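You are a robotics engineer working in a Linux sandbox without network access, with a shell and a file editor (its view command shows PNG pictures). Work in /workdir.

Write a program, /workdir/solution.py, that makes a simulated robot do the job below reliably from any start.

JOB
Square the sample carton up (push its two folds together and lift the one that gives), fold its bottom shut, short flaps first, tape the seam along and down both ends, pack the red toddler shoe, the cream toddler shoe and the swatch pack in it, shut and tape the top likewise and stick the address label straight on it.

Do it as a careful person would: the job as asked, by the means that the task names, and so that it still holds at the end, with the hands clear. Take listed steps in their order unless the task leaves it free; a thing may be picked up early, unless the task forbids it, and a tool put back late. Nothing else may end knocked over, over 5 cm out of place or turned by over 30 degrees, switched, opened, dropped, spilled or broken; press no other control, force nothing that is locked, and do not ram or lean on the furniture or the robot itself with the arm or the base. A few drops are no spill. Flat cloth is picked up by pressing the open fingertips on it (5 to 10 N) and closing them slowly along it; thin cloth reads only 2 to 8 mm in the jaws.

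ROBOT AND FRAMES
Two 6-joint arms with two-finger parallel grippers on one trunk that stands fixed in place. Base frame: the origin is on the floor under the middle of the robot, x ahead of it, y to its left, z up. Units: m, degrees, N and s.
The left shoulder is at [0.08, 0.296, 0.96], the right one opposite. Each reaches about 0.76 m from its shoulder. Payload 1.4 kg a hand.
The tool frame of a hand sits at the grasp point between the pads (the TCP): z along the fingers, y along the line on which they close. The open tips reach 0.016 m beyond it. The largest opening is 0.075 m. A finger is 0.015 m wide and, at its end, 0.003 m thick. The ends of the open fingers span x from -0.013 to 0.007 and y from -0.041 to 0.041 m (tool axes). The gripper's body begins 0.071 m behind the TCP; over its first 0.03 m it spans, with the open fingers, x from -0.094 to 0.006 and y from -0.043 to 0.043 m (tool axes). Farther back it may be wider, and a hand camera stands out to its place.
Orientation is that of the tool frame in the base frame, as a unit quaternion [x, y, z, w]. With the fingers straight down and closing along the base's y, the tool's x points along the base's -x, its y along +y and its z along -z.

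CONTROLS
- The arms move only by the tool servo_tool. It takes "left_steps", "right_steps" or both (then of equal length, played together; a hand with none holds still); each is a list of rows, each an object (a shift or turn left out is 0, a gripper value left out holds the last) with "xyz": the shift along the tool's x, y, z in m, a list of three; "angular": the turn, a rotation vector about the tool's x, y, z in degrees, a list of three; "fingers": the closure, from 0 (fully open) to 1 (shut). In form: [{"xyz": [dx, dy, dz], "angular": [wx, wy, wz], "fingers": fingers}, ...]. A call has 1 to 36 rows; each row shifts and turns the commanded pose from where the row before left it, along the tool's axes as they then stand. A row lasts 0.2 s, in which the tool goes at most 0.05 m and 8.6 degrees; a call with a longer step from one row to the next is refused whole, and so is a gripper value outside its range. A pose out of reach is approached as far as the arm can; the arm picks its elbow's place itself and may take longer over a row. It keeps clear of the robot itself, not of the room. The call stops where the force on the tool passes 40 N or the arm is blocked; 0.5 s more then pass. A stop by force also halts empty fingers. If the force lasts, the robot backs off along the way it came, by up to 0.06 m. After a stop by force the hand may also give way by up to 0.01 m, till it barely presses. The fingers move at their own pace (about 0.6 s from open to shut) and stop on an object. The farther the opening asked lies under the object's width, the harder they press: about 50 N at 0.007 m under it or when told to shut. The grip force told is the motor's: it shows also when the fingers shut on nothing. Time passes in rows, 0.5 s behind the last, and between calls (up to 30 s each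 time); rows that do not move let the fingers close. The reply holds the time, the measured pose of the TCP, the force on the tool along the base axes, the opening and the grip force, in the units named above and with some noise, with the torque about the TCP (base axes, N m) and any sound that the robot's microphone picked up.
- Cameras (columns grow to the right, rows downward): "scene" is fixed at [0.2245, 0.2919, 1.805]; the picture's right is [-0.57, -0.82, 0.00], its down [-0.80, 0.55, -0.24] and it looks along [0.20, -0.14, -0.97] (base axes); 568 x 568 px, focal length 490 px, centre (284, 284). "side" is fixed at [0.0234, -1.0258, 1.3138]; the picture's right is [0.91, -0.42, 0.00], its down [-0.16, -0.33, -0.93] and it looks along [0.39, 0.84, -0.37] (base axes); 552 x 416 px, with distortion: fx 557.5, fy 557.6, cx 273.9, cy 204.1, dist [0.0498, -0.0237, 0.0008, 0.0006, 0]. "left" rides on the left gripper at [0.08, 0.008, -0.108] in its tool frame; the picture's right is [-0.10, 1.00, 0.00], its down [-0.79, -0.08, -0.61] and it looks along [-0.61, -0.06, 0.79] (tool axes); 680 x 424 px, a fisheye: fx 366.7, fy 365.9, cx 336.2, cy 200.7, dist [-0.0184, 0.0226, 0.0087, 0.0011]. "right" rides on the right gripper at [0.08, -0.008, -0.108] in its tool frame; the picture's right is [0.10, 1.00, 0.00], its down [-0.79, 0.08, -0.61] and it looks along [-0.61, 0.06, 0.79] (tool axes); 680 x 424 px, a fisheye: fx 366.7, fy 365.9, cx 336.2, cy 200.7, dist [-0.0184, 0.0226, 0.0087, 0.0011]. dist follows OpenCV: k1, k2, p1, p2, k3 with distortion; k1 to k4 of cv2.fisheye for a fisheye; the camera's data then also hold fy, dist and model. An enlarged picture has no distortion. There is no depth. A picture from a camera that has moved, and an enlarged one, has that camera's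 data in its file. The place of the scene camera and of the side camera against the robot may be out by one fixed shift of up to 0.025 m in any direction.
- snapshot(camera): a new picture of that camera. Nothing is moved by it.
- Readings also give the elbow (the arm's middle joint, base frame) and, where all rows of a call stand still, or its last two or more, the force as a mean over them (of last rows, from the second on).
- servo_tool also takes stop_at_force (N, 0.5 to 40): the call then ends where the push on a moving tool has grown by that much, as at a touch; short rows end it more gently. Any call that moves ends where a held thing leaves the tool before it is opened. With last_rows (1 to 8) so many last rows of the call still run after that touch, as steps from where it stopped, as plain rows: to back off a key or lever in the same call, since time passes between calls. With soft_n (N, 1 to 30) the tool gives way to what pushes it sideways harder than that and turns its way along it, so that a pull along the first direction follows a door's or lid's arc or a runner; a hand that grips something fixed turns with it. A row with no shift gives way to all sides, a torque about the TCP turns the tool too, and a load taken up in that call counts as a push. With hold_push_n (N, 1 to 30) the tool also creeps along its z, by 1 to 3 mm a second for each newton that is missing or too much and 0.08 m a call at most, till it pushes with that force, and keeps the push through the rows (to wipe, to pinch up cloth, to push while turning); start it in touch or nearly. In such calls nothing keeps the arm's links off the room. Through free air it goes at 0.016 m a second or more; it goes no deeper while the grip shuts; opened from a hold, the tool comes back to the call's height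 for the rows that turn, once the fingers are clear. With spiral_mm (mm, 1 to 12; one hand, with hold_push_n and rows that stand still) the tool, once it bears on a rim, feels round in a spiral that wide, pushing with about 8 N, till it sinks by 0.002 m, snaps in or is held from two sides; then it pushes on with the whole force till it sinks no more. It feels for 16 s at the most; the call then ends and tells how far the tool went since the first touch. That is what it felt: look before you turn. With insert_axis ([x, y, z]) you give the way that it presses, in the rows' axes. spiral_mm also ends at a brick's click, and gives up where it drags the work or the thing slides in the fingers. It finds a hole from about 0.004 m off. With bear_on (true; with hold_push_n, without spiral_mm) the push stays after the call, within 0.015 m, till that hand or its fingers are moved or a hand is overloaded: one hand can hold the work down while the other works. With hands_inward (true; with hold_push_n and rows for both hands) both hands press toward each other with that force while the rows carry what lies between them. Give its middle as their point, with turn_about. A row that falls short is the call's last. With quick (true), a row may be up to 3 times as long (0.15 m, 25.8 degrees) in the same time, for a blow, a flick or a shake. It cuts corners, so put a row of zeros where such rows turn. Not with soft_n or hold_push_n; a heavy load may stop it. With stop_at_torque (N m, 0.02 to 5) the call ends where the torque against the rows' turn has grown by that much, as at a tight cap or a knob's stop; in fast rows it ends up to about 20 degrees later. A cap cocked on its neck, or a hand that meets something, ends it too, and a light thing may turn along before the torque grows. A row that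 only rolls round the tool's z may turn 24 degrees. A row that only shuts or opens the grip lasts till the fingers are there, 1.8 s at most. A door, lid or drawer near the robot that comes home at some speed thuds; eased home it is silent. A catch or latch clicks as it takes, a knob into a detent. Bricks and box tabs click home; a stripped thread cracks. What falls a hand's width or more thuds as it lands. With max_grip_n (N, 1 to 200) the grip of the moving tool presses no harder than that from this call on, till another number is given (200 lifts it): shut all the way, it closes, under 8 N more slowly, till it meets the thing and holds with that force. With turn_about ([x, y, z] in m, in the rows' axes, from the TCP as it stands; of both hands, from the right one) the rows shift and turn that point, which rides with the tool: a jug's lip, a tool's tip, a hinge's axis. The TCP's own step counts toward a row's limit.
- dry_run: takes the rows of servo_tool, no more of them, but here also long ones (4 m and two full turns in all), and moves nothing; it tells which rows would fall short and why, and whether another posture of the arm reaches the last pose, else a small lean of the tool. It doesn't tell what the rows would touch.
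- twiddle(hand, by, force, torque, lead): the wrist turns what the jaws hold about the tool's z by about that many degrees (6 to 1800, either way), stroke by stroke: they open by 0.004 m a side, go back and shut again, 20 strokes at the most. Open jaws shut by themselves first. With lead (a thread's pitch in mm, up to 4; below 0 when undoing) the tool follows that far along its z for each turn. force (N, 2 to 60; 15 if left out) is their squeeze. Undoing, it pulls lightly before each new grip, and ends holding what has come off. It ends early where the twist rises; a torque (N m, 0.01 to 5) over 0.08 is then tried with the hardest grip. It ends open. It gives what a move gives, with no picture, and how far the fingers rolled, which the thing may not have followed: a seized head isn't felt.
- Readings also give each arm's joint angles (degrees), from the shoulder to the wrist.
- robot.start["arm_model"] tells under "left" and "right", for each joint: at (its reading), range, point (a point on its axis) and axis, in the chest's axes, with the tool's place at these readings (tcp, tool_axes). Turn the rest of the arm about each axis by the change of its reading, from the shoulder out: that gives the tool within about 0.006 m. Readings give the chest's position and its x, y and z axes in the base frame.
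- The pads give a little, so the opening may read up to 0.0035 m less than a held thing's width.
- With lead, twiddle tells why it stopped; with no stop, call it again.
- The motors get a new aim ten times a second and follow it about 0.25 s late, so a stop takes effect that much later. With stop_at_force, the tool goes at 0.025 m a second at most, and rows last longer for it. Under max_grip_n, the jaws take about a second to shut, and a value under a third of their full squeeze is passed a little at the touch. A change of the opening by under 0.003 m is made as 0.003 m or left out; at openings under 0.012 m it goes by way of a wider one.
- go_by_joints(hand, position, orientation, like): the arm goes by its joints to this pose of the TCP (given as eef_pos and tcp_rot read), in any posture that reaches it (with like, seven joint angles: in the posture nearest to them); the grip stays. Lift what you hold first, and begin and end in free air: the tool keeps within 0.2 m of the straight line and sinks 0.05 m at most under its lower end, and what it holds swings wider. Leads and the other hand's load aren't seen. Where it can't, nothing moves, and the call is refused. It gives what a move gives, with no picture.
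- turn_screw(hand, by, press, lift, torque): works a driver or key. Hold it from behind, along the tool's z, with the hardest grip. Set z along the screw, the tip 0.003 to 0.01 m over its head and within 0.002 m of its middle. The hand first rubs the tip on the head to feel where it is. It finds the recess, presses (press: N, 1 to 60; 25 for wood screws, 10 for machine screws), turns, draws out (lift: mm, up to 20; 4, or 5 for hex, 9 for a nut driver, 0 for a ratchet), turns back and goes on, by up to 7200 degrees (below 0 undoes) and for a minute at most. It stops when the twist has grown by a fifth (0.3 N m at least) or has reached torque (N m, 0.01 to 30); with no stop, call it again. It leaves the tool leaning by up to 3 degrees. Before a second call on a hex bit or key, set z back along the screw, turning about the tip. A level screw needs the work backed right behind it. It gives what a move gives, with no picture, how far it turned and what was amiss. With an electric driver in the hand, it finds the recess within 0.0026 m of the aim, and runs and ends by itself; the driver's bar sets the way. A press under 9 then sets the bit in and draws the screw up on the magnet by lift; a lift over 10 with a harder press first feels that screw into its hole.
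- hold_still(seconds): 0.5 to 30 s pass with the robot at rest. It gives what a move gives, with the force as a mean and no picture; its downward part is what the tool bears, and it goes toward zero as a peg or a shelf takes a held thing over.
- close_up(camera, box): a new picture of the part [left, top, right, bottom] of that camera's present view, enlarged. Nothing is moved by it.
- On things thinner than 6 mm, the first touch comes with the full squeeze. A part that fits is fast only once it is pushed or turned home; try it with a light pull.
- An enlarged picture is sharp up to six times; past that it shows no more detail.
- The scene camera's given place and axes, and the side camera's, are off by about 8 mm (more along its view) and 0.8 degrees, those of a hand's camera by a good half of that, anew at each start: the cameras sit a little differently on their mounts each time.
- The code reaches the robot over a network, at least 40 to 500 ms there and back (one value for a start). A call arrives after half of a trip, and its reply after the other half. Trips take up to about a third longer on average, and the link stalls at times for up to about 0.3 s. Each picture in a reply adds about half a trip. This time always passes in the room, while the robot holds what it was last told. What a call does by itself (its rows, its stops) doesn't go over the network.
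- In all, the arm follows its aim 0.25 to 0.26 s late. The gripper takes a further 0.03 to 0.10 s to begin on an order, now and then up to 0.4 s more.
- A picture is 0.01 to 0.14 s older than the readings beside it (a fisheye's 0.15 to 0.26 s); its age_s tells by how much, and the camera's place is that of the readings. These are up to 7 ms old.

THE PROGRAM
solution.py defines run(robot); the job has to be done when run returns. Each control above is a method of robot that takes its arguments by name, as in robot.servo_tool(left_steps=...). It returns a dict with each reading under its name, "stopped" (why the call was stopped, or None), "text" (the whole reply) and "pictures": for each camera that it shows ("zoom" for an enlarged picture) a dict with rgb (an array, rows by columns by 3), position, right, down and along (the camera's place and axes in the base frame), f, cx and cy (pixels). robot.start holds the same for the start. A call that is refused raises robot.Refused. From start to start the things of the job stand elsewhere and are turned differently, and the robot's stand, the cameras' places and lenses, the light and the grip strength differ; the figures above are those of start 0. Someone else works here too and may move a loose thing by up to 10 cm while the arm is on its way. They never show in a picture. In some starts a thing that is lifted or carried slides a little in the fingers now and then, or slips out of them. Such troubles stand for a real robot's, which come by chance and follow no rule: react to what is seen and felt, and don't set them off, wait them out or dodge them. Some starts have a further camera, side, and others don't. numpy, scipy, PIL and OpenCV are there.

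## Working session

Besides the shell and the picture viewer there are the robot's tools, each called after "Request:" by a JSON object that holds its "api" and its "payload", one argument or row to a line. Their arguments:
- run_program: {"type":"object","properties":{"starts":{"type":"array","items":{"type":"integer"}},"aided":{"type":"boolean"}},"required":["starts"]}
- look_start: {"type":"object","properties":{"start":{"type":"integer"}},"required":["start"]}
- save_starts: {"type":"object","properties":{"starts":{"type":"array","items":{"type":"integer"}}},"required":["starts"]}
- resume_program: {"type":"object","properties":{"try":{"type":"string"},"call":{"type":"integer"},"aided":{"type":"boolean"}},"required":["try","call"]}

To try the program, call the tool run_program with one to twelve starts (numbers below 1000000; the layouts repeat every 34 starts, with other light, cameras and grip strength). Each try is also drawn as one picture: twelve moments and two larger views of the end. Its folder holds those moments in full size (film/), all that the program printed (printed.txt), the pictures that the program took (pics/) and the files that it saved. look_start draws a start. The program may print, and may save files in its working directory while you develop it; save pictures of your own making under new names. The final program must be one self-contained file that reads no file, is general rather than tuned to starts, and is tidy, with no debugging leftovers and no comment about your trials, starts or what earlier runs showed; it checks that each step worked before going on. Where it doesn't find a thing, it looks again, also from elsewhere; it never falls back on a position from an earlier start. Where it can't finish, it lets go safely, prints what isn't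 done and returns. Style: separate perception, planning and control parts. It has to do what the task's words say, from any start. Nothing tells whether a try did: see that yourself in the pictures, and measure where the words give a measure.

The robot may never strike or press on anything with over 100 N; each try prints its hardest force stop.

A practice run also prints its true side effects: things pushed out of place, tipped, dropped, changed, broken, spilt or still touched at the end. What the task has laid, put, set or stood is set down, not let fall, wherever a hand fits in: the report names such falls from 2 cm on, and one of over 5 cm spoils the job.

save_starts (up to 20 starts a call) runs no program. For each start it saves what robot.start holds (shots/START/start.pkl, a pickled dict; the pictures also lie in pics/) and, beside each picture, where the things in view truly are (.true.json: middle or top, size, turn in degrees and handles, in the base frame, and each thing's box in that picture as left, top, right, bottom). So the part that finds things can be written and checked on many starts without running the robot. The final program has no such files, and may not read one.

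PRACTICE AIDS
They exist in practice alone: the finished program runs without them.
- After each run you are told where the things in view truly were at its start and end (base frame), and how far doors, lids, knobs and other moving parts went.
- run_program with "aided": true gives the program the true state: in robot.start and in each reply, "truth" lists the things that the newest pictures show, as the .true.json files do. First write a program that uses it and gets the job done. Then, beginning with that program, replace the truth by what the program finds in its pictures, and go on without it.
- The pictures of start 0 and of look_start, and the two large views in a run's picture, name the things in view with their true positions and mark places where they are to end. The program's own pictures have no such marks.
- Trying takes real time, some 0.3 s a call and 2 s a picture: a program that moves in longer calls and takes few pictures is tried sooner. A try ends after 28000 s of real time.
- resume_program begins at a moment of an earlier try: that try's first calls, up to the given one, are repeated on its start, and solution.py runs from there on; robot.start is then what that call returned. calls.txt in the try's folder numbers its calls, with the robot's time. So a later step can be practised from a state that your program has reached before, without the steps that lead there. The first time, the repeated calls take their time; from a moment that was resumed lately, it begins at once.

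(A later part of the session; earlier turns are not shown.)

```bash
cd /workdir; cat src/e_job.py
```

```text
# ======================================================================================================
# JOB
# ======================================================================================================

FINDERS = {'gun': find_gun, 'label': find_label_on_feeder, 'red shoe': find_red_shoe, 'cream shoe': find_cream_shoe,
           'swatch pack': find_swatch}
SIGHTS = ((25, 30, 0), (0, 12, 0), (-5, 5, 45), (25, 10, 90), (5, 30, 90))
TRIES = 4


def retried(step):
    """A step that is begun anew after a mishap."""
    def tries(job, *arguments):
        for _ in range(TRIES - 1):
            try:
                return step(job, *arguments)
            except Trouble as trouble:
                print(f'Trying again: {trouble}.')
                job.let_go()
                if job.carton:
                    job.see_carton(job.carton, *job.hoped)
        return step(job, *arguments)

    return tries


@dataclass
class Held:
    """A thing in a hand, with the phases by which it was taken and balls round it."""
    name: str
    hand: str
    phases: dict
    balls: np.ndarray


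class Job:
    def __init__(self, robot):
        self.arms, self.eyes = Arms(robot), Eyes(robot)
        self.bench = Bench((0, 1), {})
        self.carton = self.station = self.held = None
        self.hoped = []
        self.leg_rips = 0

    def steps(self):
        return [('find the things', self.survey),
                ('square the carton up', self.square),
                ('stand it bottom up', self.stand_up),
                ('fold the short bottom flaps', partial(self.fold_short_flaps, 152)),
                ('fold the long bottom flaps', self.fold_long_bottom_flaps),
                ('tape the bottom', self.tape),
                ('lay the carton down', partial(self.tip, True)),
                ('stand it on its bottom', partial(self.tip, False)),
                ('pack the swatch pack', partial(self.pack, 'swatch pack', (0.081, 0))),
                ('turn the free end to the right', self.turn_round),
                ('pack the red shoe', partial(self.pack, 'red shoe', (0.041, 0.034))),
                ('pack the cream shoe', partial(self.pack, 'cream shoe', (0.041, -0.031))),
                ('fold the short top flaps', partial(self.fold_short_flaps, 110)),
                ('fold the long top flaps', self.straddle),
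                ('tape the top', self.tape),
                ('stick the label on', self.stick_label),
                ('clear the hands', self.stand_aside)]

    # --- Getting about ---

    def load(self, hand):
        return self.held.balls if self.held and self.held.hand == hand else NO_BALLS

    def balls(self, *hands):
        arms = self.arms
        return np.vstack([arm_balls(hand, arms.true_joints(hand), arms.opening(hand), self.load(hand)) for hand in hands or SIDE])

    def travel(self, goals):
        """Takes hands to their goals round all that stands in the way: together if they can, else one by one."""
        arms = self.arms
        carried = [self.held.name] if self.held and self.held.name != 'label' else []
        boxes = self.bench.boxes(*carried) + (self.carton.boxes() if self.carton else [UNSEEN_THINGS])

        def route(hand, other):
            goal = goals[hand]
            return find_route(hand, arms.true_joints(hand), inverse(hand, goal.tcp, goal.axes)[0].clip(JOINT_LOW, JOINT_HIGH),
                              max(goal.opening, arms.opening(hand)), self.load(hand), boxes, other)

        def swept(hand, way):
            return arm_balls(hand, way, FULL_OPENING, self.load(hand))

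        def follow(ways):
            every = 3 if max(np.abs(np.diff(way, axis=0)).max() for way in ways.values()) < 2.5 else 1
            arms.move({hand: [aim_of(hand, joints, goals[hand]) for joints in way[every:-1:every]] + [goals[hand]]
                       for hand, way in ways.items()}, step=0.025 if self.held else 0.04, swing=8)

        if len(goals) == 2:
            ways = {hand: route(hand, NO_BALLS)[0] for hand in goals}
            gaps = gap_between(*(swept(*item) for item in ways.items()))
            if gaps.min() > min(0.02, gaps[0] - 0.003, gaps[-1] - 0.003):
                return follow(ways)
        for hand in sorted(goals, key=lambda hand: -SIDE[hand] * (goals[hand].tcp - arms.pose(hand)[0])[1]):
            follow({hand: route(hand, self.balls(of_hand(hand, 'right', 'left')))[0]})

    def stand_aside(self, *hands, swing=55):
        self.travel({hand: aside(hand, swing) for hand in hands or SIDE})

    def come(self, paths):
        self.travel({hand: path[0] for hand, path in paths.items()})
        if any(path[1:] for path in paths.values()):
            self.arms.move({hand: path[1:] or path for hand, path in paths.items()}, step=0.018)
        self.arms.settle(*paths)

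    def ready(self, plan):
        """The stroke of a plan; the carton is first shifted if the arms have too little room for it where it stands."""
        stroke = plan(self.carton, self.bench)
        if not stroke.sound:
            better = best_place(plan, self.carton, self.bench)
            if better.strain < stroke.strain - 0.15:
                self.shift(better.place)
                stroke = plan(self.carton, self.bench)
        if stroke.strain > 2:
            raise Trouble('the arms have no room for it')
        return stroke

    def draw_back(self):
        """Both hands stop pushing and leave the work the way their fingers came."""
        def way_out(hand):
            aim = self.arms.where(hand)
            if not self.load(hand).size:
                aim = replace(aim, weight=0.0)
            if isinstance(self.carton, Carton) and self.carton.upper == OPEN and self.carton.hollow().distance(aim.tcp) < -0.015:
                return [aim, aim.shifted(UP * (self.carton.rim + FLAP + 0.05 - aim.tcp[2]))]
            clear = aim.shifted(UP * 0.035 - aim.axes[:, 2] * 0.03)
            return [aim, clear if inverse(hand, clear.tcp, clear.axes)[1] > 0 else aim]

        with suppress(Blocked):
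            self.arms.work({hand: way_out(hand) for hand in SIDE})

    def let_go(self):
        """Frees the hands after a mishap; what they still hold goes back to its place."""
        if self.held and not self.holds(self.held.name, self.held.hand):
            self.held = None
        self.draw_back()
        if self.held:
            self.put_back()
        self.stand_aside()

    # --- Looking ---

    def look(self, centre, radius):
        return self.eyes.zoom(centre, radius, self.balls())

    def see_carton(self, *states):
        """Finds the carton in one of these states, the first being the one expected."""
        self.carton = states[0]
        for swing, radius in ((None, 0.25), (45, 0.28), (85, 0.42)):
            if swing:
                self.stand_aside(swing=swing)
            found = find_carton(self.look(at_height(self.carton.centre, TABLE + 0.08), radius + 0.04 * isinstance(self.carton, FlatCarton)), *states)
            if found:
                self.carton, self.hoped = found, []
                return
        raise Trouble('the carton is not as it should be')

    def search(self, known):
        """Looks for a thing: where it was, then all over the table with the arms out of the way, then from the hands."""
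        if known:
            yield self.look(known.centre, 0.2)
        for swing in (95, 60):
            self.stand_aside(swing=swing)
            if known:
                yield self.look(known.centre, 0.25)
            yield from (self.look(np.array([0.48, y, TABLE]), 0.3) for y in (0.4, 0, -0.4))
        spots = [np.array([x, y, TABLE]) for y in (0.42, 0.17, -0.4) for x in (0.33, 0.46, 0.6)]
        for spot in [known.centre] + spots if known else spots:
            stroke = plan_peek(spot, self.bench, self.carton.boxes())
            if stroke.strain < 1:
                (hand,) = stroke.phases['come']
                self.come(stroke.phases['come'])
                yield self.eyes.from_above(hand, self.arms.pose(hand), self.arms.read_pose(hand))

    def see_thing(self, name, looks=()):
        for look in itertools.chain(looks, self.search(self.bench.things.get(name))):
            found = FINDERS[name](look)
            if found:
                self.bench.things[name] = found
                return found
        raise Trouble(f'the {name} is nowhere to be seen')

    @retried
    def calibrate(self):
        arms, eyes = self.arms, self.eyes
        for swing in (70, 100):
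            self.stand_aside(swing=swing)
            flat = find_flat_carton(eyes.overview(self.balls())) or find_flat_carton(self.look(np.array([0.45, -0.1, TABLE]), 0.4))
            if flat:
                break
        else:
            raise Trouble('the carton is nowhere to be seen')
        hand_looks = {hand: [] for hand in SIDE}
        for angles in SIGHTS:
            self.come(plan_sight(flat, self.bench, *angles).phases['come'])
            for hand in SIDE:
                hand_looks[hand].append((eyes.as_read(hand), arms.joints(hand)))
        self.stand_aside(swing=95)
        scene_look = self.look(flat.centre, 0.29)
        still = find_carton(scene_look, flat)
        if not still or np.linalg.norm(still.centre - flat.centre) > 0.012:
            raise Trouble('the carton has moved')
        calibration = Calibration(still, scene_look, hand_looks)
        if calibration.solve() < 0.55:
            raise Trouble('the cameras disagree about the carton')
        arms.correct(calibration.arm_error)
        eyes.scene_error, eyes.mount_error = calibration.scene_error, calibration.mount_error
        self.carton = calibration.flat

    def survey(self):
        self.calibrate()
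        self.bench.edge = find_table_edge(self.eyes.overview(self.balls()))
        looks = [self.look(np.array([0.46, y, TABLE]), 0.28) for y in (0.32, -0.38)]
        for name in FINDERS:
            self.see_thing(name, looks)

    # --- Taking things ---

    def holds(self, name, hand):
        return abs(self.arms.opening(hand) - self.bench.things[name].GRIPPED) < 0.011

    def take(self, name, phases, balls):
        arms, (hand,) = self.arms, phases['grasp']
        self.come(phases['reach'])
        arms.move(phases['grasp'], step=0.01)
        if np.linalg.norm(arms.lag(hand)) > 0.014:
            raise Trouble(f'the fingers do not get round the {name}')
        arms.settle(hand)
        arms.grip(hand, 0, self.bench.things[name].SQUEEZE)
        arms.wait(0.5)
        if not self.holds(name, hand):
            arms.grip(hand, phases['grasp'][hand][-1].opening)
            raise Trouble(f'the fingers missed the {name}')
        self.held = Held(name, hand, phases, balls)
        arms.work(phases['lift'], 0.006 if name == 'label' else 0.012)
        if not self.holds(name, hand):
            raise Trouble(f'the {name} slipped out')

    def put_back(self):
        arms, hand = self.arms, self.held.hand
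        reach, grasp, lift = (self.held.phases[name][hand][::-1] for name in ('reach', 'grasp', 'lift'))
        self.come({hand: lift})
        arms.work({hand: [replace(grasp[0], opening=0)]}, 0.006)
        arms.grip(hand, grasp[0].opening)
        self.held = None
        arms.move({hand: grasp + reach}, step=0.02)

    # --- Moving the carton ---

    def handle(self, stroke):
        """Plays a stroke that needs no feeling, and looks at what came of it."""
        come, *work, go = stroke.phases.values()
        self.come(come)
        self.hoped = [stroke.result]
        for paths in work:
            self.arms.work(paths)
        self.arms.move(go, step=0.02)
        self.see_carton(stroke.result, self.carton)

    def drag(self, stroke):
        """Slides the flat carton; the hands lead by as much as its friction holds them back."""
        arms, lead = self.arms, {hand: ZERO for hand in SIDE}
        self.come(stroke.phases['come'])
        arms.work(stroke.phases['press'], 0.006)
        for aims in zip(*stroke.phases['pull'].values()):
            arms.work({hand: [aim.shifted(lead[hand])] for hand, aim in zip(SIDE, aims)})
            lead = {hand: at_height(lead[hand] + 0.7 * (aim.point - arms.point(hand)), 0).clip(-0.045, 0.045) for hand, aim in zip(SIDE, aims)}
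        arms.work({hand: [arms.where(hand), arms.where(hand).shifted(UP * 0.08)] for hand in SIDE})
        self.carton = stroke.result
        self.stand_aside()
        self.see_carton(self.carton)

    @retried
    def shift(self, goal):
        for _ in range(7):
            if abs(goal.heading - self.carton.heading) < 6 and np.linalg.norm((goal.centre - self.carton.centre)[:2]) < 0.014:
                self.carton = replace(self.carton, heading=wrap(self.carton.heading + 90, 180) - 90)
                return
            if isinstance(goal, FlatCarton):
                self.drag(plan_drag(self.carton, self.bench, goal))
            else:
                self.handle(plan_shift(self.carton, self.bench, goal))
        raise Trouble('the carton does not go where it is needed')

    def turn_round(self):
        self.shift(self.carton.moved(0, 0, 180))

    @retried
    def stand_up(self):
        arms = self.arms
        beside_gun = np.array([0.4, self.bench.things['gun'].centre[1] - 0.25, TABLE])
        self.station = plan_tape(Carton(beside_gun, -85, SHUT), self.bench, movable=True).place
        if isinstance(self.carton, FlatCarton) or self.carton.lying:
            self.square()
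            stroke = plan_stand(self.carton, self.bench, self.station)
            phases, (hand,) = stroke.phases, stroke.phases['come']
            self.come(phases['come'])
            self.hoped = [stroke.result, replace(self.carton, shear=-40)]
            arms.move(phases['grasp'], step=0.01)
            arms.settle(hand)
            arms.work(phases['hook'], 0.008)
            arms.grip(hand, 0, 25)
            arms.work(phases['swing'])
            arms.grip(hand, 0.03)
            arms.work(phases['set'], 0.006)
            arms.move(phases['go'], step=0.015)
            self.see_carton(*self.hoped, self.carton)
        if isinstance(self.carton, FlatCarton) or self.carton.lying:
            raise Trouble('the carton did not stand up')

    @retried
    def tip(self, lying):
        if self.carton.lying != lying:
            self.handle(self.ready(partial(plan_tip, goal=self.station)))
        if self.carton.lying != lying:
            raise Trouble('the carton did not turn over')

    # --- Folding ---

    @retried
    def square(self):
        arms = self.arms
        flat = isinstance(self.carton, FlatCarton)
        if not flat and abs(self.carton.shear) < 15:
            return
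        stroke = self.ready(plan_square) if flat else plan_square(self.carton.flattened(), self.bench)
        phases, along = stroke.phases, self.carton.along
        felt = {hand: ZERO for hand in SIDE}
        self.hoped = [stroke.result] + [replace(stroke.result, shear=shear) for shear in (-45, -65)]

        def work(paths, step=0.012):
            arms.work({hand: [aim.shifted(felt[hand]) for aim in path] for hand, path in paths.items()}, step)

        if flat:
            self.come(phases['come'])
            work(phases['touch'], 0.005)
            if any(arms.lag(hand)[2] < -0.015 for hand in SIDE):
                raise Trouble('a fingertip does not get down beside its fold')
            work(phases['close'], 0.005)
            felt = {hand: -along * (arms.lag(hand) @ along) - UP * arms.lag(hand)[2].clip(-0.005, 0.005) for hand in SIDE}
            if abs((felt['left'] - felt['right']) @ along) > 0.022:
                raise Trouble('the fingertips missed the folds')
            work(phases['lift'], 0.005)
            for left, right in zip(*phases['press'].values()):
                if (arms.lag('right') - arms.lag('left')) @ along > 0.04:
                    raise Trouble('the fingertips lost the folds')
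                work({'left': [left], 'right': [right]})
                if arms.lag('right')[2] < 0.004:
                    break
            work(phases['raise'])
            if np.linalg.norm(arms.lag('right') - arms.lag('left')) > 0.05:
                raise Trouble('the fold did not give')
            work(phases['open'])
            work(phases['regrip'])
        else:
            self.come({hand: [path[-1].shifted(UP * up) for up in (0.1, 0.003)] for hand, path in phases['regrip'].items()})
        for name in ('erect', 'bear', 'yield', 'overbend'):
            work(phases[name], 0.02 if name == 'yield' else 0.012)
        arms.wait(14)
        work(phases['ease'])
        arms.move(phases['go'])
        self.see_carton(*self.hoped, self.carton)
        if isinstance(self.carton, FlatCarton) or abs(self.carton.shear) > 15:
            raise Trouble('the carton is not square')

    def fold(self, stroke):
        """Folds flaps and keeps them down for a while, so that they spring back less."""
        arms = self.arms
        come, *work, ease, go = stroke.phases.values()
        self.come(come)
        self.hoped = [stroke.result]
        for paths in work:
            arms.work(paths)
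            if any(arms.lag(hand) @ arms.aim[hand].push > 0.025 * np.linalg.norm(arms.aim[hand].push) for hand in SIDE):
                raise Trouble('a flap does not go down')
        arms.wait(14)
        arms.work(ease)
        arms.move(go, step=0.02)
        self.see_carton(stroke.result)

    @retried
    def fold_short_flaps(self, bend):
        if self.carton.upper == self.carton.lower == OPEN:
            self.handle(plan_bend(self.carton, self.bench))
        self.fold(self.ready(partial(plan_short_flaps, bend=bend)))

    def fold_long_bottom_flaps(self):
        try:
            self.fold(self.ready(plan_long_flaps))
        except Trouble:
            self.let_go()
            self.see_carton(self.carton, *self.hoped)
            self.straddle()

    @retried
    def straddle(self):
        if not self.carton.upper[1]:
            self.fold(self.ready(plan_straddle))

    # --- Taping ---

    def tape(self):
        """Two strips that overlap in the middle of the seam, each running down one end."""
        self.leg_rips = 0
        self.tape_left_half()
        self.turn_round()
        self.leg_rips = 0
        self.tape_left_half()

    @retried
    def tape_left_half(self):
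        arms = self.arms
        self.stand_aside('left')
        self.see_thing('gun')
        stroke = self.ready(plan_tape)
        hold, make_phases = stroke.result
        self.take('gun', stroke.phases, stroke.load)
        phases, across, astray = make_phases(self.carton, hold), self.carton.across, ZERO

        def roll(paths):
            """Moves the roller and steers it back onto the seam; tells whether tape was heard to unroll."""
            nonlocal astray
            arms.work({**paths, 'left': [aim.shifted(astray) for aim in paths['left']]}, 0.006, 3)
            astray = across * np.clip((astray + 0.6 * (self.carton.centre - arms.point('left'))) @ across, -0.012, 0.012)
            if np.linalg.norm(arms.lag('left')) > 0.035:
                raise Trouble('the roller has left the carton')
            return 'rip' in arms.heard

        self.come(phases['come'])
        arms.work(phases['hold'], 0.006)
        if arms.lag('right')[2] < -0.014:
            raise Trouble('the flaps do not shut')
        self.hoped, self.carton = [self.carton], replace(self.carton, upper=SHUT, shear=0.0)
        self.come(phases['over'])
        for name in ('press', 'seam', 'end', 'round'):
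            roll(phases[name])
        self.leg_rips += roll(phases['lean']) + sum(roll({'left': [aim]}) for aim in phases['leg']['left'])
        if self.leg_rips < 3:
            again = phases['leg']['left'][-2::-1] + phases['lean']['left'] + phases['leg']['left']
            self.leg_rips += sum(roll({'left': [replace(aim, push=aim.push * 1.3)]}) for aim in again)
        arms.work(phases['ease'])
        arms.work(phases['cut'], 0.015)
        arms.move(phases['go'], step=0.02)
        arms.work(phases['release'], 0.008)
        self.put_back()
        self.see_carton(self.carton, *self.hoped)
        if self.carton.upper != SHUT or not all(taped(self.look(self.carton.middle, 0.2), self.carton, self.carton.top)[:6]):
            raise Trouble('the tape does not cover the seam')
        if self.leg_rips < 2:
            raise Trouble('the tape does not run down the end')

    # --- Packing and labelling ---

    @retried
    def pack(self, name, spot):
        arms = self.arms
        self.stand_aside(swing=95)
        if self.carton.hollow().distance(self.see_thing(name).centre) < 0:
            del self.bench.things[name]
            return
        stroke = self.ready(partial(plan_pack, name=name, spot=spot))
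        phases = stroke.phases
        self.stand_aside('right', swing=95)
        self.take(name, phases, stroke.load)
        self.come(phases['over'])
        for aim in phases['lower']['left']:
            arms.move({'left': [aim]}, step=0.012)
            if arms.lag('left')[2] < -0.015 and arms.point('left')[2] > TABLE + 0.065:
                raise Trouble(f'the {name} does not go in')
        arms.work(phases['set'], 0.004)
        if not self.holds(name, 'left'):
            raise Trouble(f'the {name} slipped out')
        arms.grip('left', phases['go']['left'][0].opening)
        self.held = None
        del self.bench.things[name]
        arms.work(phases['go'], 0.015)
        self.see_carton(self.carton)

    @retried
    def stick_label(self):
        arms = self.arms
        self.stand_aside(swing=95)
        self.see_thing('label')
        stroke = self.ready(plan_label)
        phases = stroke.phases
        self.stand_aside('left')
        self.take('label', phases, np.array([[0, 0, 0.06, 0.05]]))
        self.come(phases['over'])
        self.held.balls = NO_BALLS
        arms.move(phases['lay'], step=0.008)
        arms.settle('right')
        self.look(stroke.result.centre, 0.16)
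        arms.work(phases['touch'])
        self.come(phases['near'])
        arms.work(phases['pin'], 0.006)
        arms.grip('right', 0.011)
        self.held = None
        arms.work(phases['go'], 0.006)
        arms.work(phases['dab'])
        self.stand_aside()
        print(find_label_on_carton(self.look(stroke.result.centre, 0.16), stroke.result))


def run(robot):
    job = Job(robot)
    steps = job.steps()
    for done, (_, step) in enumerate(steps):
        try:
            step()
        except (Trouble, robot.Refused) as trouble:
            with suppress(Trouble, robot.Refused):
                job.let_go()
            print(f'Stopped: {trouble}. Not done: {", ".join(name for name, _ in steps[done:])}.')
            return
    print('The carton is packed, taped and labelled.')
```

```bash
cd /workdir; cat src/d_control.py
```

```text
# ======================================================================================================
# CONTROL
# ======================================================================================================

JOINT_FRICTION = np.array([0.33, 0.9, 0.85, 0.85, 0.8, 0.85])
JOINT_STIFFNESS = np.radians([80, 80, 80, 10, 10, 10.0])
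ROWS_PER_CALL, ROW_SHIFT, ROW_TURN = 36, 0.049, 8.5


class Blocked(Trouble):
    """A move ended before its last row."""


class Arms:
    """Drives the soft arms: each command leads its aim by what joint friction, pushes and loads take away."""

    def __init__(self, robot):
        self.robot = robot
        self.reading = robot.start
        self.heard = ''
        self.error = {hand: (np.zeros(6), ZERO) for hand in SIDE}
        self.command, self.doubt, self.sense, self.aim = {}, {}, {}, {}
        for hand in SIDE:
            self.aim[hand] = Aim(ZERO, EYE, self.opening(hand))
            self._restart(hand)

    def read_pose(self, hand):
        return np.array(self.reading[hand + '_eef_pos']), Rotation.from_quat(self.reading[hand + '_tcp_rot']).as_matrix()

    def pose(self, hand):
        """Pose of the tool, with the measured error of the readings taken out."""
        offsets, shift = self.error[hand]
        tcp, axes, _, _ = forward(hand, self.joints(hand) + offsets)
        return tcp + shift, axes

    def point(self, hand):
        """Where the aimed point of the tool has got to."""
        tcp, axes = self.pose(hand)
        return tcp + axes @ self.aim[hand].at

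    def lag(self, hand):
        return self.aim[hand].point - self.point(hand)

    def joints(self, hand):
        return np.delete(self.reading[hand + '_joint angles'], 2)

    def true_joints(self, hand):
        """The joint angles with which a flawless arm would have the tool's pose."""
        return inverse(hand, *self.pose(hand))[0]

    def correct(self, error):
        """Takes up each arm's measured joint offsets and shift."""
        self.error = error
        for hand in SIDE:
            tcp, axes = self.pose(hand)
            self.aim[hand] = Aim(tcp, axes, self.aim[hand].opening, at=ZERO)

    def opening(self, hand):
        return self.reading[hand + '_grip_width']

    def wait(self, seconds):
        self.reading = self.robot.hold_still(seconds=seconds)

    def grip(self, hand, opening, force=200):
        self.aim[hand] = replace(self.aim[hand], opening=opening)
        self.reading = self.robot.servo_tool(**{hand + '_steps': [{'fingers': 1 - opening / FULL_OPENING}]}, max_grip_n=force)

    def settle(self, *hands):
        """Takes out what free hands still lack of their aims."""
        for _ in range(2):
            late = [hand for hand in hands if np.linalg.norm(self.lag(hand)) > 0.0025]
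            for hand in late:
                self.doubt[hand] += 3
            if late:
                self.move({hand: [self.aim[hand]] for hand in late})

    def where(self, hand):
        """The aim at which the hand would rest where it is."""
        return replace(self.aim[hand], point=self.point(hand), axes=self.pose(hand)[1], push=ZERO)

    def work(self, paths, step=0.012, swing=5):
        """Moves hands that are in touch with something."""
        self.move(paths, step, swing, free=False)

    def move(self, paths, step=0.03, swing=7, free=True):
        """Takes the hands through their lists of aims in step with each other."""
        fine = self._sample(paths, step, swing)
        leads = {hand: self._lead(hand, aims, free) for hand, aims in fine.items()}
        rows = self._rows(fine, leads)
        self.heard = ''
        for first in range(0, len(next(iter(rows.values()))), ROWS_PER_CALL):
            self._send({hand: steps[first:first + ROWS_PER_CALL] for hand, steps in rows.items()})
        for hand, (commands, expected, sense) in leads.items():
            joints = commands[-1]
            self.aim[hand], self.sense[hand] = fine[hand][-1], sense
            self.doubt[hand] += 0.25
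            if free:
                trust = self.doubt[hand] / (self.doubt[hand] + 1)
                self.doubt[hand] *= 1 - trust
                joints = joints + trust * np.clip(self.joints(hand) - expected, -2.5, 2.5)
            self.command[hand] = forward(hand, joints)[:2]

    def _restart(self, hand):
        """Takes up the place where the hand stands as its command."""
        self.command[hand], self.doubt[hand], self.sense[hand] = self.read_pose(hand), 9.0, np.zeros(6)
        self.aim[hand] = self.where(hand)

    def _sample(self, paths, step, swing):
        fine = {hand: [self.aim[hand]] for hand in paths}
        for index in range(max(len(path) for path in paths.values())):
            legs = {hand: (fine[hand][-1], path[min(index, len(path) - 1)]) for hand, path in paths.items()}
            count = max(max(np.linalg.norm(goal.tcp - start.tcp) / step, angle_between(start.axes, goal.axes) / swing,
                            np.linalg.norm(goal.push - start.push) / 4, abs(goal.weight - start.weight) / 0.5, 1)
                        for start, goal in legs.values())
            count = math.ceil(count - 1e-3)
            for hand, (start, goal) in legs.items():
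                fine[hand] += [start.toward(goal, (row + 1) / count) for row in range(count)]
        return fine

    def _lead(self, hand, aims, free):
        """Joint commands for the aims, where the joints should then end, and which way each last turned."""
        offsets, shift = self.error[hand]
        wanted = inverse(hand, np.array([aim.tcp - shift for aim in aims]), np.array([aim.axes for aim in aims]))[0] - offsets
        wanted = wanted.clip(JOINT_LOW + 1, JOINT_HIGH - 1)
        expected, sense, commands = self.joints(hand) if free else wanted[0], self.sense[hand], []
        for index, aim in enumerate(aims):
            change = wanted[max(index, 1)] - expected
            moving = np.abs(change) > (0.12 if free else 0.03)
            sense = np.where(moving, np.sign(change), sense)
            if index:
                expected = np.where(moving, wanted[index], expected)
            lift = UP * aim.weight
            wrench = np.r_[aim.push + lift, np.cross(aim.axes @ aim.at, aim.push) + np.cross(aim.axes @ aim.weight_at, lift)]
            give = jacobian(hand, wanted[index]).T @ wrench / JOINT_STIFFNESS if wrench.any() else 0
            commands.append(np.clip(expected + JOINT_FRICTION * sense + give, JOINT_LOW + 0.3, JOINT_HIGH - 0.3))
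        return np.array(commands), expected, sense

    def _rows(self, fine, leads):
        poses = {hand: list(zip(*forward(hand, lead[0])[:2])) for hand, lead in leads.items()}
        last = {hand: self.command[hand] for hand in fine}
        rows = {hand: [] for hand in fine}
        for index in range(len(next(iter(fine.values())))):
            legs = {hand: (*last[hand], *poses[hand][index]) for hand in fine}
            count = math.ceil(max(max(np.linalg.norm(p1 - p0) / ROW_SHIFT, angle_between(r0, r1) / ROW_TURN, 1)
                                  for p0, r0, p1, r1 in legs.values()))
            for (hand, (p0, r0, p1, r1)), part in itertools.product(legs.items(), range(1, count + 1)):
                tcp, axes = p0 + (p1 - p0) * part / count, slerp(r0, r1, part / count)
                back = last[hand][1].T
                rows[hand].append({'xyz': (back @ (tcp - last[hand][0])).tolist(), 'angular': rotvec(back @ axes).tolist(),
                                   'fingers': float(np.clip(1 - fine[hand][index].opening / FULL_OPENING, 0, 1))})
                last[hand] = tcp, axes
        return {hand: steps + [{'xyz': [0, 0, 0]}] for hand, steps in rows.items()}

    def _send(self, rows):
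        self.reading = self.robot.servo_tool(**{hand + '_steps': steps for hand, steps in rows.items()})
        text = self.reading['text']
        self.heard += ' '.join(line for line in text.splitlines() if 'heard' in line)
        reason = self.reading['stopped'] or next((line for line in text.splitlines() if 'out of reach' in line), None)
        if reason:
            for hand in SIDE if self.reading['stopped'] else rows:
                self._restart(hand)
            raise Blocked(reason)
```

```bash
cd /workdir; sed -n 1,400p src/c_planning.py
```

```text
# ======================================================================================================
# PLANNING
# ======================================================================================================

# --- Room for the arms ---

FINGER_BALLS = np.array([(x, side * y, z, radius) for x, y, z, radius in (
    (-0.003, 0, 0.008, 0.005), (0, 0.002, -0.02, 0.006), (-0.035, 0.003, -0.02, 0.006),
    (-0.002, 0.008, -0.055, 0.01), (-0.065, 0.008, -0.055, 0.01)) for side in (1, -1)])
HAND_BALLS = np.array([(x, y, -0.087, 0.016) for x in (-0.08, -0.044, -0.008) for y in (-0.029, 0.029)]
                      + [(-0.044, 0, -0.13, 0.033), (-0.044, 0, -0.17, 0.04), (0.04, 0, -0.122, 0.012), (0.092, 0, -0.124, 0.024)])
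NO_BALLS = np.zeros((0, 4))
TRUNK = Box(np.array([0, 0, 0.66]), EYE, (0.165, 0.435, 0.205))
SHOULDERS = np.array([(0.08, 0.3 * side, z, 0.055) for side in (1, -1) for z in (0.88, 0.92, 0.96)])
UNSEEN_THINGS = Box(np.array([0.55, 0, TABLE]), EYE, (0.35, 0.7, 0.08))
WORK_DEPTH = 0.42
JOINT_MARGIN, CLEARANCE = 7, 0.014
FINGERS_DOWN = np.array([[0, -1, 0], [-1, 0, 0], [0, 0, -1.0]])


def arm_balls(hand, joints, opening, load=NO_BALLS):
    """Balls (x, y, z, radius) round an arm, from its fingertips to its shoulder, and round what it holds."""
    tcp, axes, elbow, forearm_end = forward(hand, joints)
    local = np.vstack([FINGER_BALLS, HAND_BALLS, load])
    spread = np.r_[np.resize((0.5, -0.5), len(FINGER_BALLS)), np.zeros(len(local) - len(FINGER_BALLS))][:, None] * LEFTWARD
    tool = tcp[..., None, :] + (local[:, :3] + np.asarray(opening)[..., None, None] * spread) @ np.swapaxes(axes, -1, -2)
    links = [elbow + (forearm_end - elbow) * share for share in (1, 0.8, 0.6, 0.4, 0.2, 0)]
    links += [elbow + (arm_base(hand) - elbow) * share for share in (0.25, 0.5, 0.75, 1)]
    centres = np.concatenate([tool, np.stack(links, -2)], -2)
    return np.concatenate([centres, np.broadcast_to(np.r_[local[:, 3], [0.042] * len(links)], centres.shape[:-1])[..., None]], -1)


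def gap_to_boxes(balls, boxes):
    return np.min([(box.distance(balls[..., :3]) - balls[..., 3]).min(-1) for box in boxes] + [np.ones(balls.shape[:-2])], axis=0)


def gap_between(first, second):
    apart = np.linalg.norm(first[..., :, None, :3] - second[..., None, :, :3], axis=-1)
    return (apart - first[..., :, None, 3] - second[..., None, :, 3]).min((-1, -2), initial=1)


def gap_to_robot_and_table(balls):
    outer = balls[..., len(FINGER_BALLS):-9, :]
    return np.min([(outer[..., 2] - outer[..., 3]).min(-1) - TABLE, gap_to_boxes(balls[..., :-9, :], [TRUNK]),
                   gap_between(balls[..., :-8, :], SHOULDERS), gap_between(balls[..., :-9, :], balls[..., -4:, :]) - 0.015], axis=0)


@dataclass
class Bench:
    """What stands on the table, and the table's front edge as (slope, offset)."""
    edge: tuple
    things: dict

    def boxes(self, *but):
        slope, offset = self.edge
        back = Placed(np.array([offset, 0, TABLE]), -heading_of((1, slope))).block((WORK_DEPTH, 1), (-0.3, 0.1), 0, 0.15)
        return [back] + [box for name, thing in self.things.items() if name not in but for box in thing.boxes()]

    def room_for(self, carton):
        """How far the carton keeps from the other things, and its footing from the table's edge."""
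        flat = isinstance(carton, FlatCarton)
        length, width = (carton.HALF, HEIGHT / 2) if flat else (LENGTH / 2, HEIGHT / 2 if carton.lying else WIDTH / 2)
        footing = carton.block((-length, length), (-width, width), 0, 0).corners()
        width += FLAP * (flat or carton.lying)
        outline = edge_points([carton.block((-length, length), (-width, width), 0.02, 0.02)])
        beyond = footing[:, 0] - np.polyval(self.edge, footing[:, 1])
        return [beyond.min(), min(box.distance(outline).min() for box in self.boxes()) + (0.006 if flat else -0.01)]


@dataclass
class Stroke:
    """The phases of a piece of work, each with the hands' paths.

    All of a hand but its first `bare` balls keeps off the boxes of the `work`, with a margin that is smaller by `snug`.
    """
    phases: dict
    work: list = ()
    bare: int = len(FINGER_BALLS)
    snug: float = 0.0
    load: np.ndarray = field(default_factory=NO_BALLS.copy)
    gaps: list = ()
    result: object = None
    place: object = None
    strain: float = 0.0
    cost: float = 0.0

    @property
    def sound(self):
        return self.strain < 0.8

    def tracks(self):
        """Each hand's aims through all phases, in step."""
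        tracks = {hand: [] for paths in self.phases.values() for hand in paths}
        for paths in self.phases.values():
            count = max(len(path) for path in paths.values())
            for hand, track in tracks.items():
                path = paths.get(hand) or track[-1:] or next(later[hand][:1] for later in self.phases.values() if hand in later)
                track += path + path[-1:] * (count - len(path))
        return tracks

    def strains(self, boxes):
        """For each aim and each limit: 0 while the margin is kept, 1 at the limit."""
        slacks, gaps, arms = [], [self.gaps], []
        for hand, track in self.tracks().items():
            joints, slack = inverse(hand, np.array([aim.tcp for aim in track]), np.array([aim.axes for aim in track]))
            balls = arm_balls(hand, joints, [aim.opening for aim in track], self.load if hand == 'left' else NO_BALLS)
            own = np.concatenate([balls[:, :len(FINGER_BALLS) + len(HAND_BALLS)], balls[:, -10:]], axis=1)
            slacks.append(slack)
            gaps += [gap_to_boxes(own, boxes), gap_to_boxes(own[:, self.bare:], self.work) + self.snug, gap_to_robot_and_table(own)]
            arms.append(balls)
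        if len(arms) == 2:
            gaps.append(gap_between(*arms) - 0.004)
        return np.concatenate([1 - np.concatenate(slacks) / JOINT_MARGIN, 1 - np.concatenate(gaps) / CLEARANCE]).clip(0)


def tune(build, place, bench, movable=False, but=(), **ranges):
    """The stroke build(place, **values) that best keeps its margins.

    Each range is (low, liked, high) or (low, liked, high, weight). With `movable`, the place is sought too.
    """
    if movable:
        ranges.update(dx=(-0.15, 0, 0.15), dy=(-0.15, 0, 0.15), turned=(-50, 0, 50))
    low, liked, high, weight = np.array([(*span, 1)[:4] for span in ranges.values()], float).T
    boxes = bench.boxes(*but)

    def stroke_for(x):
        values = dict(zip(ranges, low + x * (high - low)))
        spot = place.moved(values.pop('dx'), values.pop('dy'), values.pop('turned')) if movable else place
        stroke = build(spot, **values)
        return replace(stroke, place=spot, gaps=[*stroke.gaps, *(bench.room_for(spot) if movable else ())])

    start = np.clip((liked - low) / (high - low), 0.005, 0.995)
    best = least_squares(lambda x: np.r_[stroke_for(x).strains(boxes), weight * (x - start)], start,
                         bounds=(0, 1), max_nfev=22, ftol=0.01, xtol=0.002)
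    stroke = stroke_for(best.x)
    return replace(stroke, strain=stroke.strains(boxes).max(), cost=best.cost)


def cheapest(strokes):
    return min(strokes, key=lambda stroke: stroke.cost)


def best_place(plan, carton, bench):
    """Where the carton should stand for a plan, with the stroke that goes with it."""
    return cheapest(plan(carton.moved(0, 0, wrap(heading - carton.heading)), bench, movable=True)
                    for heading in (np.clip(carton.heading, -100, -80), -115, -62))


def find_route(hand, start, goal, opening, load, boxes, other):
    """A way in joint angles that keeps off the boxes and the other arm's balls, and by how much it fails to."""
    shares = np.linspace(0, 1, 31)
    blend = np.array([np.interp(shares, (0, 1 / 3, 2 / 3, 1), row) for row in np.eye(4)]).T
    reach = np.array([1, 1, 0.8, 0.6, 0.5, 0.4])

    def gaps(joints):
        balls = arm_balls(hand, joints, opening, load)
        return np.min([gap_to_boxes(balls[..., :-4, :], boxes), gap_between(balls, other), gap_to_robot_and_table(balls),
                       balls[..., 0, 2] - TABLE, np.linalg.norm((balls[..., -10, :3] - arm_base(hand))[..., :2], axis=-1) - 0.08], axis=0)

    ends = gaps(np.array([start, goal])) - 0.002

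    def rate(knots):
        ways = blend @ knots
        away = [np.linalg.norm((ways - end) * reach, axis=-1) for end in (start, goal)]
        found = gaps(ways)
        lack = (np.minimum(np.minimum(ends[0] + away[0] / 1500, ends[1] + away[1] / 1500), 0.025) - found).clip(0)
        length = np.linalg.norm(np.diff(knots, axis=1) * reach, axis=(1, 2))
        return lack.sum(-1) * 3000 + length, lack.max(-1), (min(0.004, *ends) - found.min(-1)).clip(0)

    random = np.random.default_rng(0)
    tries = np.linspace(start, goal, 4)[None]
    for spread in (12, 25, 40, 12, 40, 25, 12, 40, 25, 12, 6, 6, 0):
        costs, lacks, fails = rate(tries)
        best = costs.argmin()
        if lacks[best] < 0.004 or not spread:
            return blend @ tries[best], fails[best]
        tries = np.repeat(tries[best][None], 30, axis=0)
        noise = spread * (random.normal(size=(29, 1, 6)) + random.normal(size=(29, 2, 6)) / 2) * random.uniform(size=(29, 1, 6))
        tries[1:, 1:3] = (tries[1:, 1:3] + noise).clip(JOINT_LOW + (30, 50, 5, 5, 5, 5), JOINT_HIGH - (60, 5, 5, 5, 5, 5))


def aim_of(hand, joints, like):
    tcp, axes, _, _ = forward(hand, joints)
    return replace(like, point=tcp + axes @ like.at, axes=axes)


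def aside(hand, swing):
    """The hand drawn back beside its shoulder, swung outward by so much."""
    return aim_of(hand, np.array([-swing, -8, 100, 76, 90, -40]), Aim(ZERO, EYE))


def hand_axes(place, hand, pitch=0.0, lean=0.0, roll=0.0):
    """Fingers down at the work: pitched away from the robot, the hand leant to its own side, its camera rolled outward."""
    side = SIDE[hand]
    return place.axes @ turn(AHEAD, pitch) @ turn(LEFTWARD, -side * lean) @ yaw(-side * roll) @ FINGERS_DOWN


def both(aim, *keys, hands=tuple(SIDE)):
    return {hand: [aim(hand, *key) for key in keys] for hand in hands}


def of_hand(hand, left, right):
    return left if hand == 'left' else right


# --- Looking with the hands ---

def line_of_sight(distance):
    return np.array([0.08, 0, -0.108]) + distance * np.array([-0.42, 0, 0.91])


def plan_peek(spot, bench, work):
    """The nearer hand's camera looks down on a spot of the table."""
    hand = 'left' if spot[1] > 0 else 'right'

    def build(place, distance, **angles):
        aim = Aim(place.centre, hand_axes(place, hand, **angles), FULL_OPENING, at=line_of_sight(distance))
        return Stroke({'come': {hand: [aim]}}, [UNSEEN_THINGS, *work], 0)

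    return tune(build, Placed(at_height(spot, TABLE), -90), bench, distance=(0.28, 0.42, 0.48), pitch=(-20, 0, 40), lean=(-30, 0, 30))


def plan_sight(flat, bench, pitch, lean, roll):
    """Both hands' cameras look at the flat carton."""
    def build(place, distance, apart, nearer, **angles):
        def aim(hand):
            axes = hand_axes(place, hand, *(angles[f'{hand}_{name}'] for name in ('pitch', 'lean', 'roll')))
            return Aim(place.spot(-SIDE[hand] * apart, -nearer, TABLE), axes, FULL_OPENING, at=line_of_sight(distance))

        return Stroke({'come': both(aim, ())}, [place.block((-0.5, 0.5), (-0.3, 0.3), 0, 0.08), place.block((0, 0), (-1, 1), 0, 1)], 0)

    angles = {f'{hand}_{name}': (angle - 25, angle, angle + 25, 2) for hand in SIDE
              for name, angle in (('pitch', pitch), ('lean', lean), ('roll', roll))}
    return tune(build, Placed(flat.centre, -90), bench, distance=(0.24, 0.32, 0.36), apart=(0, 0.04, 0.12), nearer=(-0.06, 0, 0.1), **angles)


# --- The flat carton ---

def plan_drag(flat, bench, goal):
    """Two fingertips press on the flat carton and slide it toward the goal."""
    def build(flat, share, line, apart, nearer, pitch, lean):
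        def state(part):
            return flat.moved(*(goal.centre - flat.centre)[:2] * part * share, (goal.heading - flat.heading) * part * share)

        def aim(hand, part, height, force):
            grip = Placed(state(part).centre, line + state(part).heading - state(0.5).heading)
            axes = hand_axes(Placed(ZERO, -90), hand, pitch, lean)
            return Aim(grip.spot(-SIDE[hand] * apart, -nearer, TABLE + height), axes, push=-UP * force)

        phases = {'come': both(aim, (0, 0.1, 0), (0, 0.025, 0)),
                  'press': both(aim, (0, 0.011, 0), (0, 0.011, 3)),
                  'pull': both(aim, *[(min(part / 6, 1), 0.011, 3) for part in range(1, 10)]),
                  'go': both(aim, (1, 0.1, 0))}
        return Stroke(phases, result=state(1))

    return tune(build, flat, bench, share=(0.3, 1, 1, 3), line=(-130, -90, -50), apart=(0.07, 0.11, 0.115),
                nearer=(-0.02, 0, 0.02), pitch=(-10, 10, 35), lean=(0, 15, 35))


def plan_square(flat, bench, movable=False):
    """The left tip stops the fold that stays down; the right one lifts the other and takes the tube past square."""
    face = np.array([0, 0.008, -0.016])

    def build(flat, pitch, lean, across, slide):
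        along = flat.along

        def aim(hand, x, z, lean, push=ZERO, at=TIPS):
            axes = turn(flat.across, -SIDE[hand] * lean) @ hand_axes(flat, hand, pitch)
            return Aim(flat.spot(x - flat.HALF, across, TABLE + z), axes, push=push, at=at)

        def pair(*rows):
            return {'left': [left for left, _ in rows], 'right': [right for _, right in rows]}

        def beside(z, push=ZERO):
            return aim('left', -0.011, z, 0, push), aim('right', 0.425, z, 0, push)

        def squeeze(force, z, up):
            return aim('left', 0.005, 0, lean, along * force - UP * 2), aim('right', 0.418, z, 0, UP * up - along * force)

        def rise(angle, force, inward=0, outward=lean, at=TIPS):
            c, s = cos_sin(angle)
            push = (along + UP * WIDTH * s / (LENGTH + WIDTH * c)) * force
            shift, climb = (slide * min(angle - 55, 35) / 35, 0.015) if at is face and angle >= 55 else (0, 0)
            x, z = (0.242, 0.007) if at is face else (0.246, -0.004)
            return (aim('left', 0.005 + shift + climb * c / s, climb, outward, push),
                    aim('right', x + shift + WIDTH * c, z + WIDTH * s, -inward, -push, at))

        def over(angle, inward, press, pull=1.1):
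            c, s = cos_sin(angle + 2)
            push = (UP * c - along * s) * pull - (along * c + UP * s) * press
            return aim('right', 0.242 + slide + WIDTH * c, 0.007 + WIDTH * s, -inward, push, face)

        back = over(110, 15, 0, 0)
        away = aim('left', slide - 0.17, 0.16, 20)
        phases = {
            'come': pair(beside(0.13), beside(0.07), beside(0.045), beside(0.015)),
            'touch': pair(beside(0, -UP * 2)),
            'close': pair(squeeze(6, 0, -2)),
            'lift': pair(squeeze(10, 0, 0), squeeze(10, 0.02, 2)),
            'press': pair(*[squeeze(force, 0.02, 1) for force in (16, 20, 24, 28)]),
            'raise': pair(rise(14, 22), rise(20, 17), rise(30, 12)),
            'open': pair(rise(42, 7), rise(55, 3), rise(70, 2), rise(80, 1.5), *[rise(angle, 0) for angle in (60, 40, 25, 15)]),
            'regrip': {'left': [aim('left', -0.001, 0, lean)],
                       'right': [rise(15, 0)[1].shifted(along * 0.015), rise(20, 0, at=face)[1].shifted(along * 0.016)]},
            'erect': pair(*[rise(*row, at=face) for row in ((22, 3), (35, 2.5), (48, 2), (55, 1.5, 5), (65, 1.5, 12),
                                                            (78, 1.5, 22, 28), (90, 1.5, 32, 35), (97, 1.5, 35, 38))]),
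            'bear': {'right': [over(95, 35, 3)]},
            'yield': {'left': [aim('left', slide - 0.025, 0.04, 38), away]},
            'overbend': {'right': [over(110, 35, 2), over(125, 30, 1.5), over(140, 20, 1), over(150, 15, 0.5)]},
            'ease': {'right': [over(140, 15, 0), over(125, 15, 0), over(110, 15, 0)]},
            'go': {'right': [back.shifted(UP * 0.07 + along * 0.03)]}}
        landing = np.array([(*path[2].point, 0.012) for path in phases['come'].values()])[:, None]
        return Stroke(phases, bench.things['gun'].boxes(), bare=0, snug=0.014, gaps=gap_to_boxes(landing, bench.boxes()),
                      result=Carton(flat.spot(LENGTH / 2 + slide - flat.HALF, 0, TABLE), flat.heading, lying=True))

    return tune(build, flat, bench, movable, ['gun'], pitch=(0, 10, 32, 2), lean=(21, 24, 27, 2), across=(-0.025, 0, 0.025),
                slide=(0.09, 0.12, 0.13))


# --- Moving the squared carton ---

def plan_stand(carton, bench, goal):
    """The tube is too limp to be squeezed, so one hand stands it up by its upper long flap; it comes down close to the goal."""
    def build(carton, hand, first, last, lean, along, pull, goal_x, goal_y, goal_turn):
        after = Carton(goal.centre, goal.heading, shear=-7.0).moved(goal_x, goal_y, goal_turn)
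        height, length = 2 * (carton.middle[2] - TABLE) - BOARD / 2, HEIGHT + 2 * FLAP

        def footing(angle):
            """The far lower edge, on which the tube rolls."""
            start, end = carton.spot(0, length / 2, TABLE), after.spot(0.01, -WIDTH / 2 - BOARD, TABLE)
            share = np.interp(angle, (9, 40, 90 - last), (0, pull, 1))
            return Placed(start + (end - start) * share, carton.heading + (after.heading - carton.heading) * share)

        def aim(angle, up=0.0, opening=0.0, back=0.0):
            c, s = cos_sin(angle)
            edge, reach = footing(angle), length - 0.015
            axes = hand_axes(edge, hand, np.clip(90 - angle, last, first), lean, 90)
            return Aim(edge.spot(-SIDE[hand] * along, height * s - reach * c, TABLE + height * c + reach * s + up) - axes[:, 2] * back, axes, opening, at=ZERO)

        phases = {'come': [aim(0, 0, 0.05, back) for back in (0.065, 0.045)],
                  'grasp': [aim(0, 0, 0.05)],
                  'hook': [aim(4, 0.004, 0.035), aim(9, 0, 0.02)],
                  'swing': [aim(angle, 0.012 * (angle > 95 - first)) for angle in np.linspace(18, 90 - last, 8)] + [aim(90 - last, -0.003)],
                  'set': [aim(90 - last, 0, 0.03), aim(90, 0, 0.03)],
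                  'go': [aim(90, 0.02, 0.04, 0.035)]}
        far_corners = np.array([(*footing(angle).spot(end * LENGTH / 2, height * cos_sin(angle)[1], TABLE + 0.14), 0)
                                for end in (-1, 1) for angle in (9, 25, 40)])
        return Stroke({name: {hand: path} for name, path in phases.items()}, result=after,
                      gaps=[*bench.room_for(after), gap_to_boxes(far_corners, bench.boxes()) + 0.03])

    return cheapest(tune(partial(build, hand=hand), carton, bench, first=(62, 78, 85, 2), last=(0, 0, 22, 2), lean=(-10, 25, 46, 0.5),
                         along=(0, 0.01, 0.05), pull=(0.2, 0.45, 0.9, 0.5), goal_x=(-0.08, 0, 0.08, 2), goal_y=(-0.08, 0, 0.08, 2),
                         goal_turn=(-30, 0, 30, 2)) for hand in SIDE)


def plan_tip(carton, bench, goal, movable=False):
    """Both hands squeeze the end walls and turn the carton's near side up; it comes down close to the goal."""
    def build(carton, first, short, left_lean, right_lean, goal_x, goal_y, goal_turn):
        after = replace(carton.tipped(), centre=goal.centre, heading=goal.heading).moved(goal_x, goal_y, goal_turn)
        start, end = carton.balance_point, after.balance_point
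        low, high = start[2] - TABLE, end[2] - TABLE

        def aim(hand, angle, lift, gap, force, ease=0):
            c, s = cos_sin(angle)
            share = min(1, angle / (90 - short))
            frame = Placed(ZERO, carton.heading + (after.heading - carton.heading) * share)
            rest = cos_sin(max(angle, 90 - short))
            pin = start + (end + after.across * (low * rest[1] - high * rest[0] - low) - start) * share
            inward = frame.along * SIDE[hand]
            axes = hand_axes(frame, hand, first - (90 - short) * share + ease, of_hand(hand, left_lean, right_lean))
            return Aim(at_height(pin, TABLE + low * c + high * s + lift) - inward * (LENGTH / 2 + 0.005 + gap), axes, push=inward * force)

        phases = {'come': both(aim, (0, 0.08, 0.045, 0, -15), (0, 0, 0.02, 0)),
                  'squeeze': both(aim, (0, 0, 0, 0), (0, 0, 0, 11)),
                  'work': both(aim, *[(angle, 0.025, 0, 11) for angle in np.linspace(0, 90 - short, 7)],
                               *[(90 - short * part, -0.004, 0, 11) for part in (1, 0.5, 0)]),
                  'ease': both(aim, (90, 0, 0, 0), (90, 0, 0.025, 0)),
                  'go': both(aim, (90, 0.04, 0.05, 0, 15))}
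        return Stroke(phases, gaps=bench.room_for(after), result=after)

    return tune(build, carton, bench, movable, first=(45, 67, 85), short=(0, 2, 22, 1.5), left_lean=(15, 42, 52), right_lean=(15, 42, 52),
                goal_x=(-0.08, 0, 0.08, 2), goal_y=(-0.08, 0, 0.08, 2), goal_turn=(-30, 0, 30, 2))


def plan_shift(carton, bench, goal):
    """Both hands squeeze two opposite walls and take the carton toward the goal, as far round as they can."""
    def build(carton, quarters, most, share, **angles):
        half = (WIDTH if quarters % 2 else LENGTH) / 2 + 0.006
        height = carton.middle[2] if carton.lying else carton.rim - 0.028
        lift = 0.012 if carton.lower == OPEN else 0.003

        def state(part):
            return carton.moved(*(goal.centre - carton.centre)[:2] * part, most * part * share)

        def aim(hand, part, up, gap, force):
            frame = Placed(state(part).centre, state(part).heading + 90 * quarters)
            lean = angles[hand + '_lean'] * (1 - part) + angles[hand + '_last_lean'] * part
            return Aim(frame.spot(-SIDE[hand] * (half + gap), 0, height + up), hand_axes(frame, hand, angles[hand + '_pitch'], lean),
                       push=frame.along * SIDE[hand] * force)
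```

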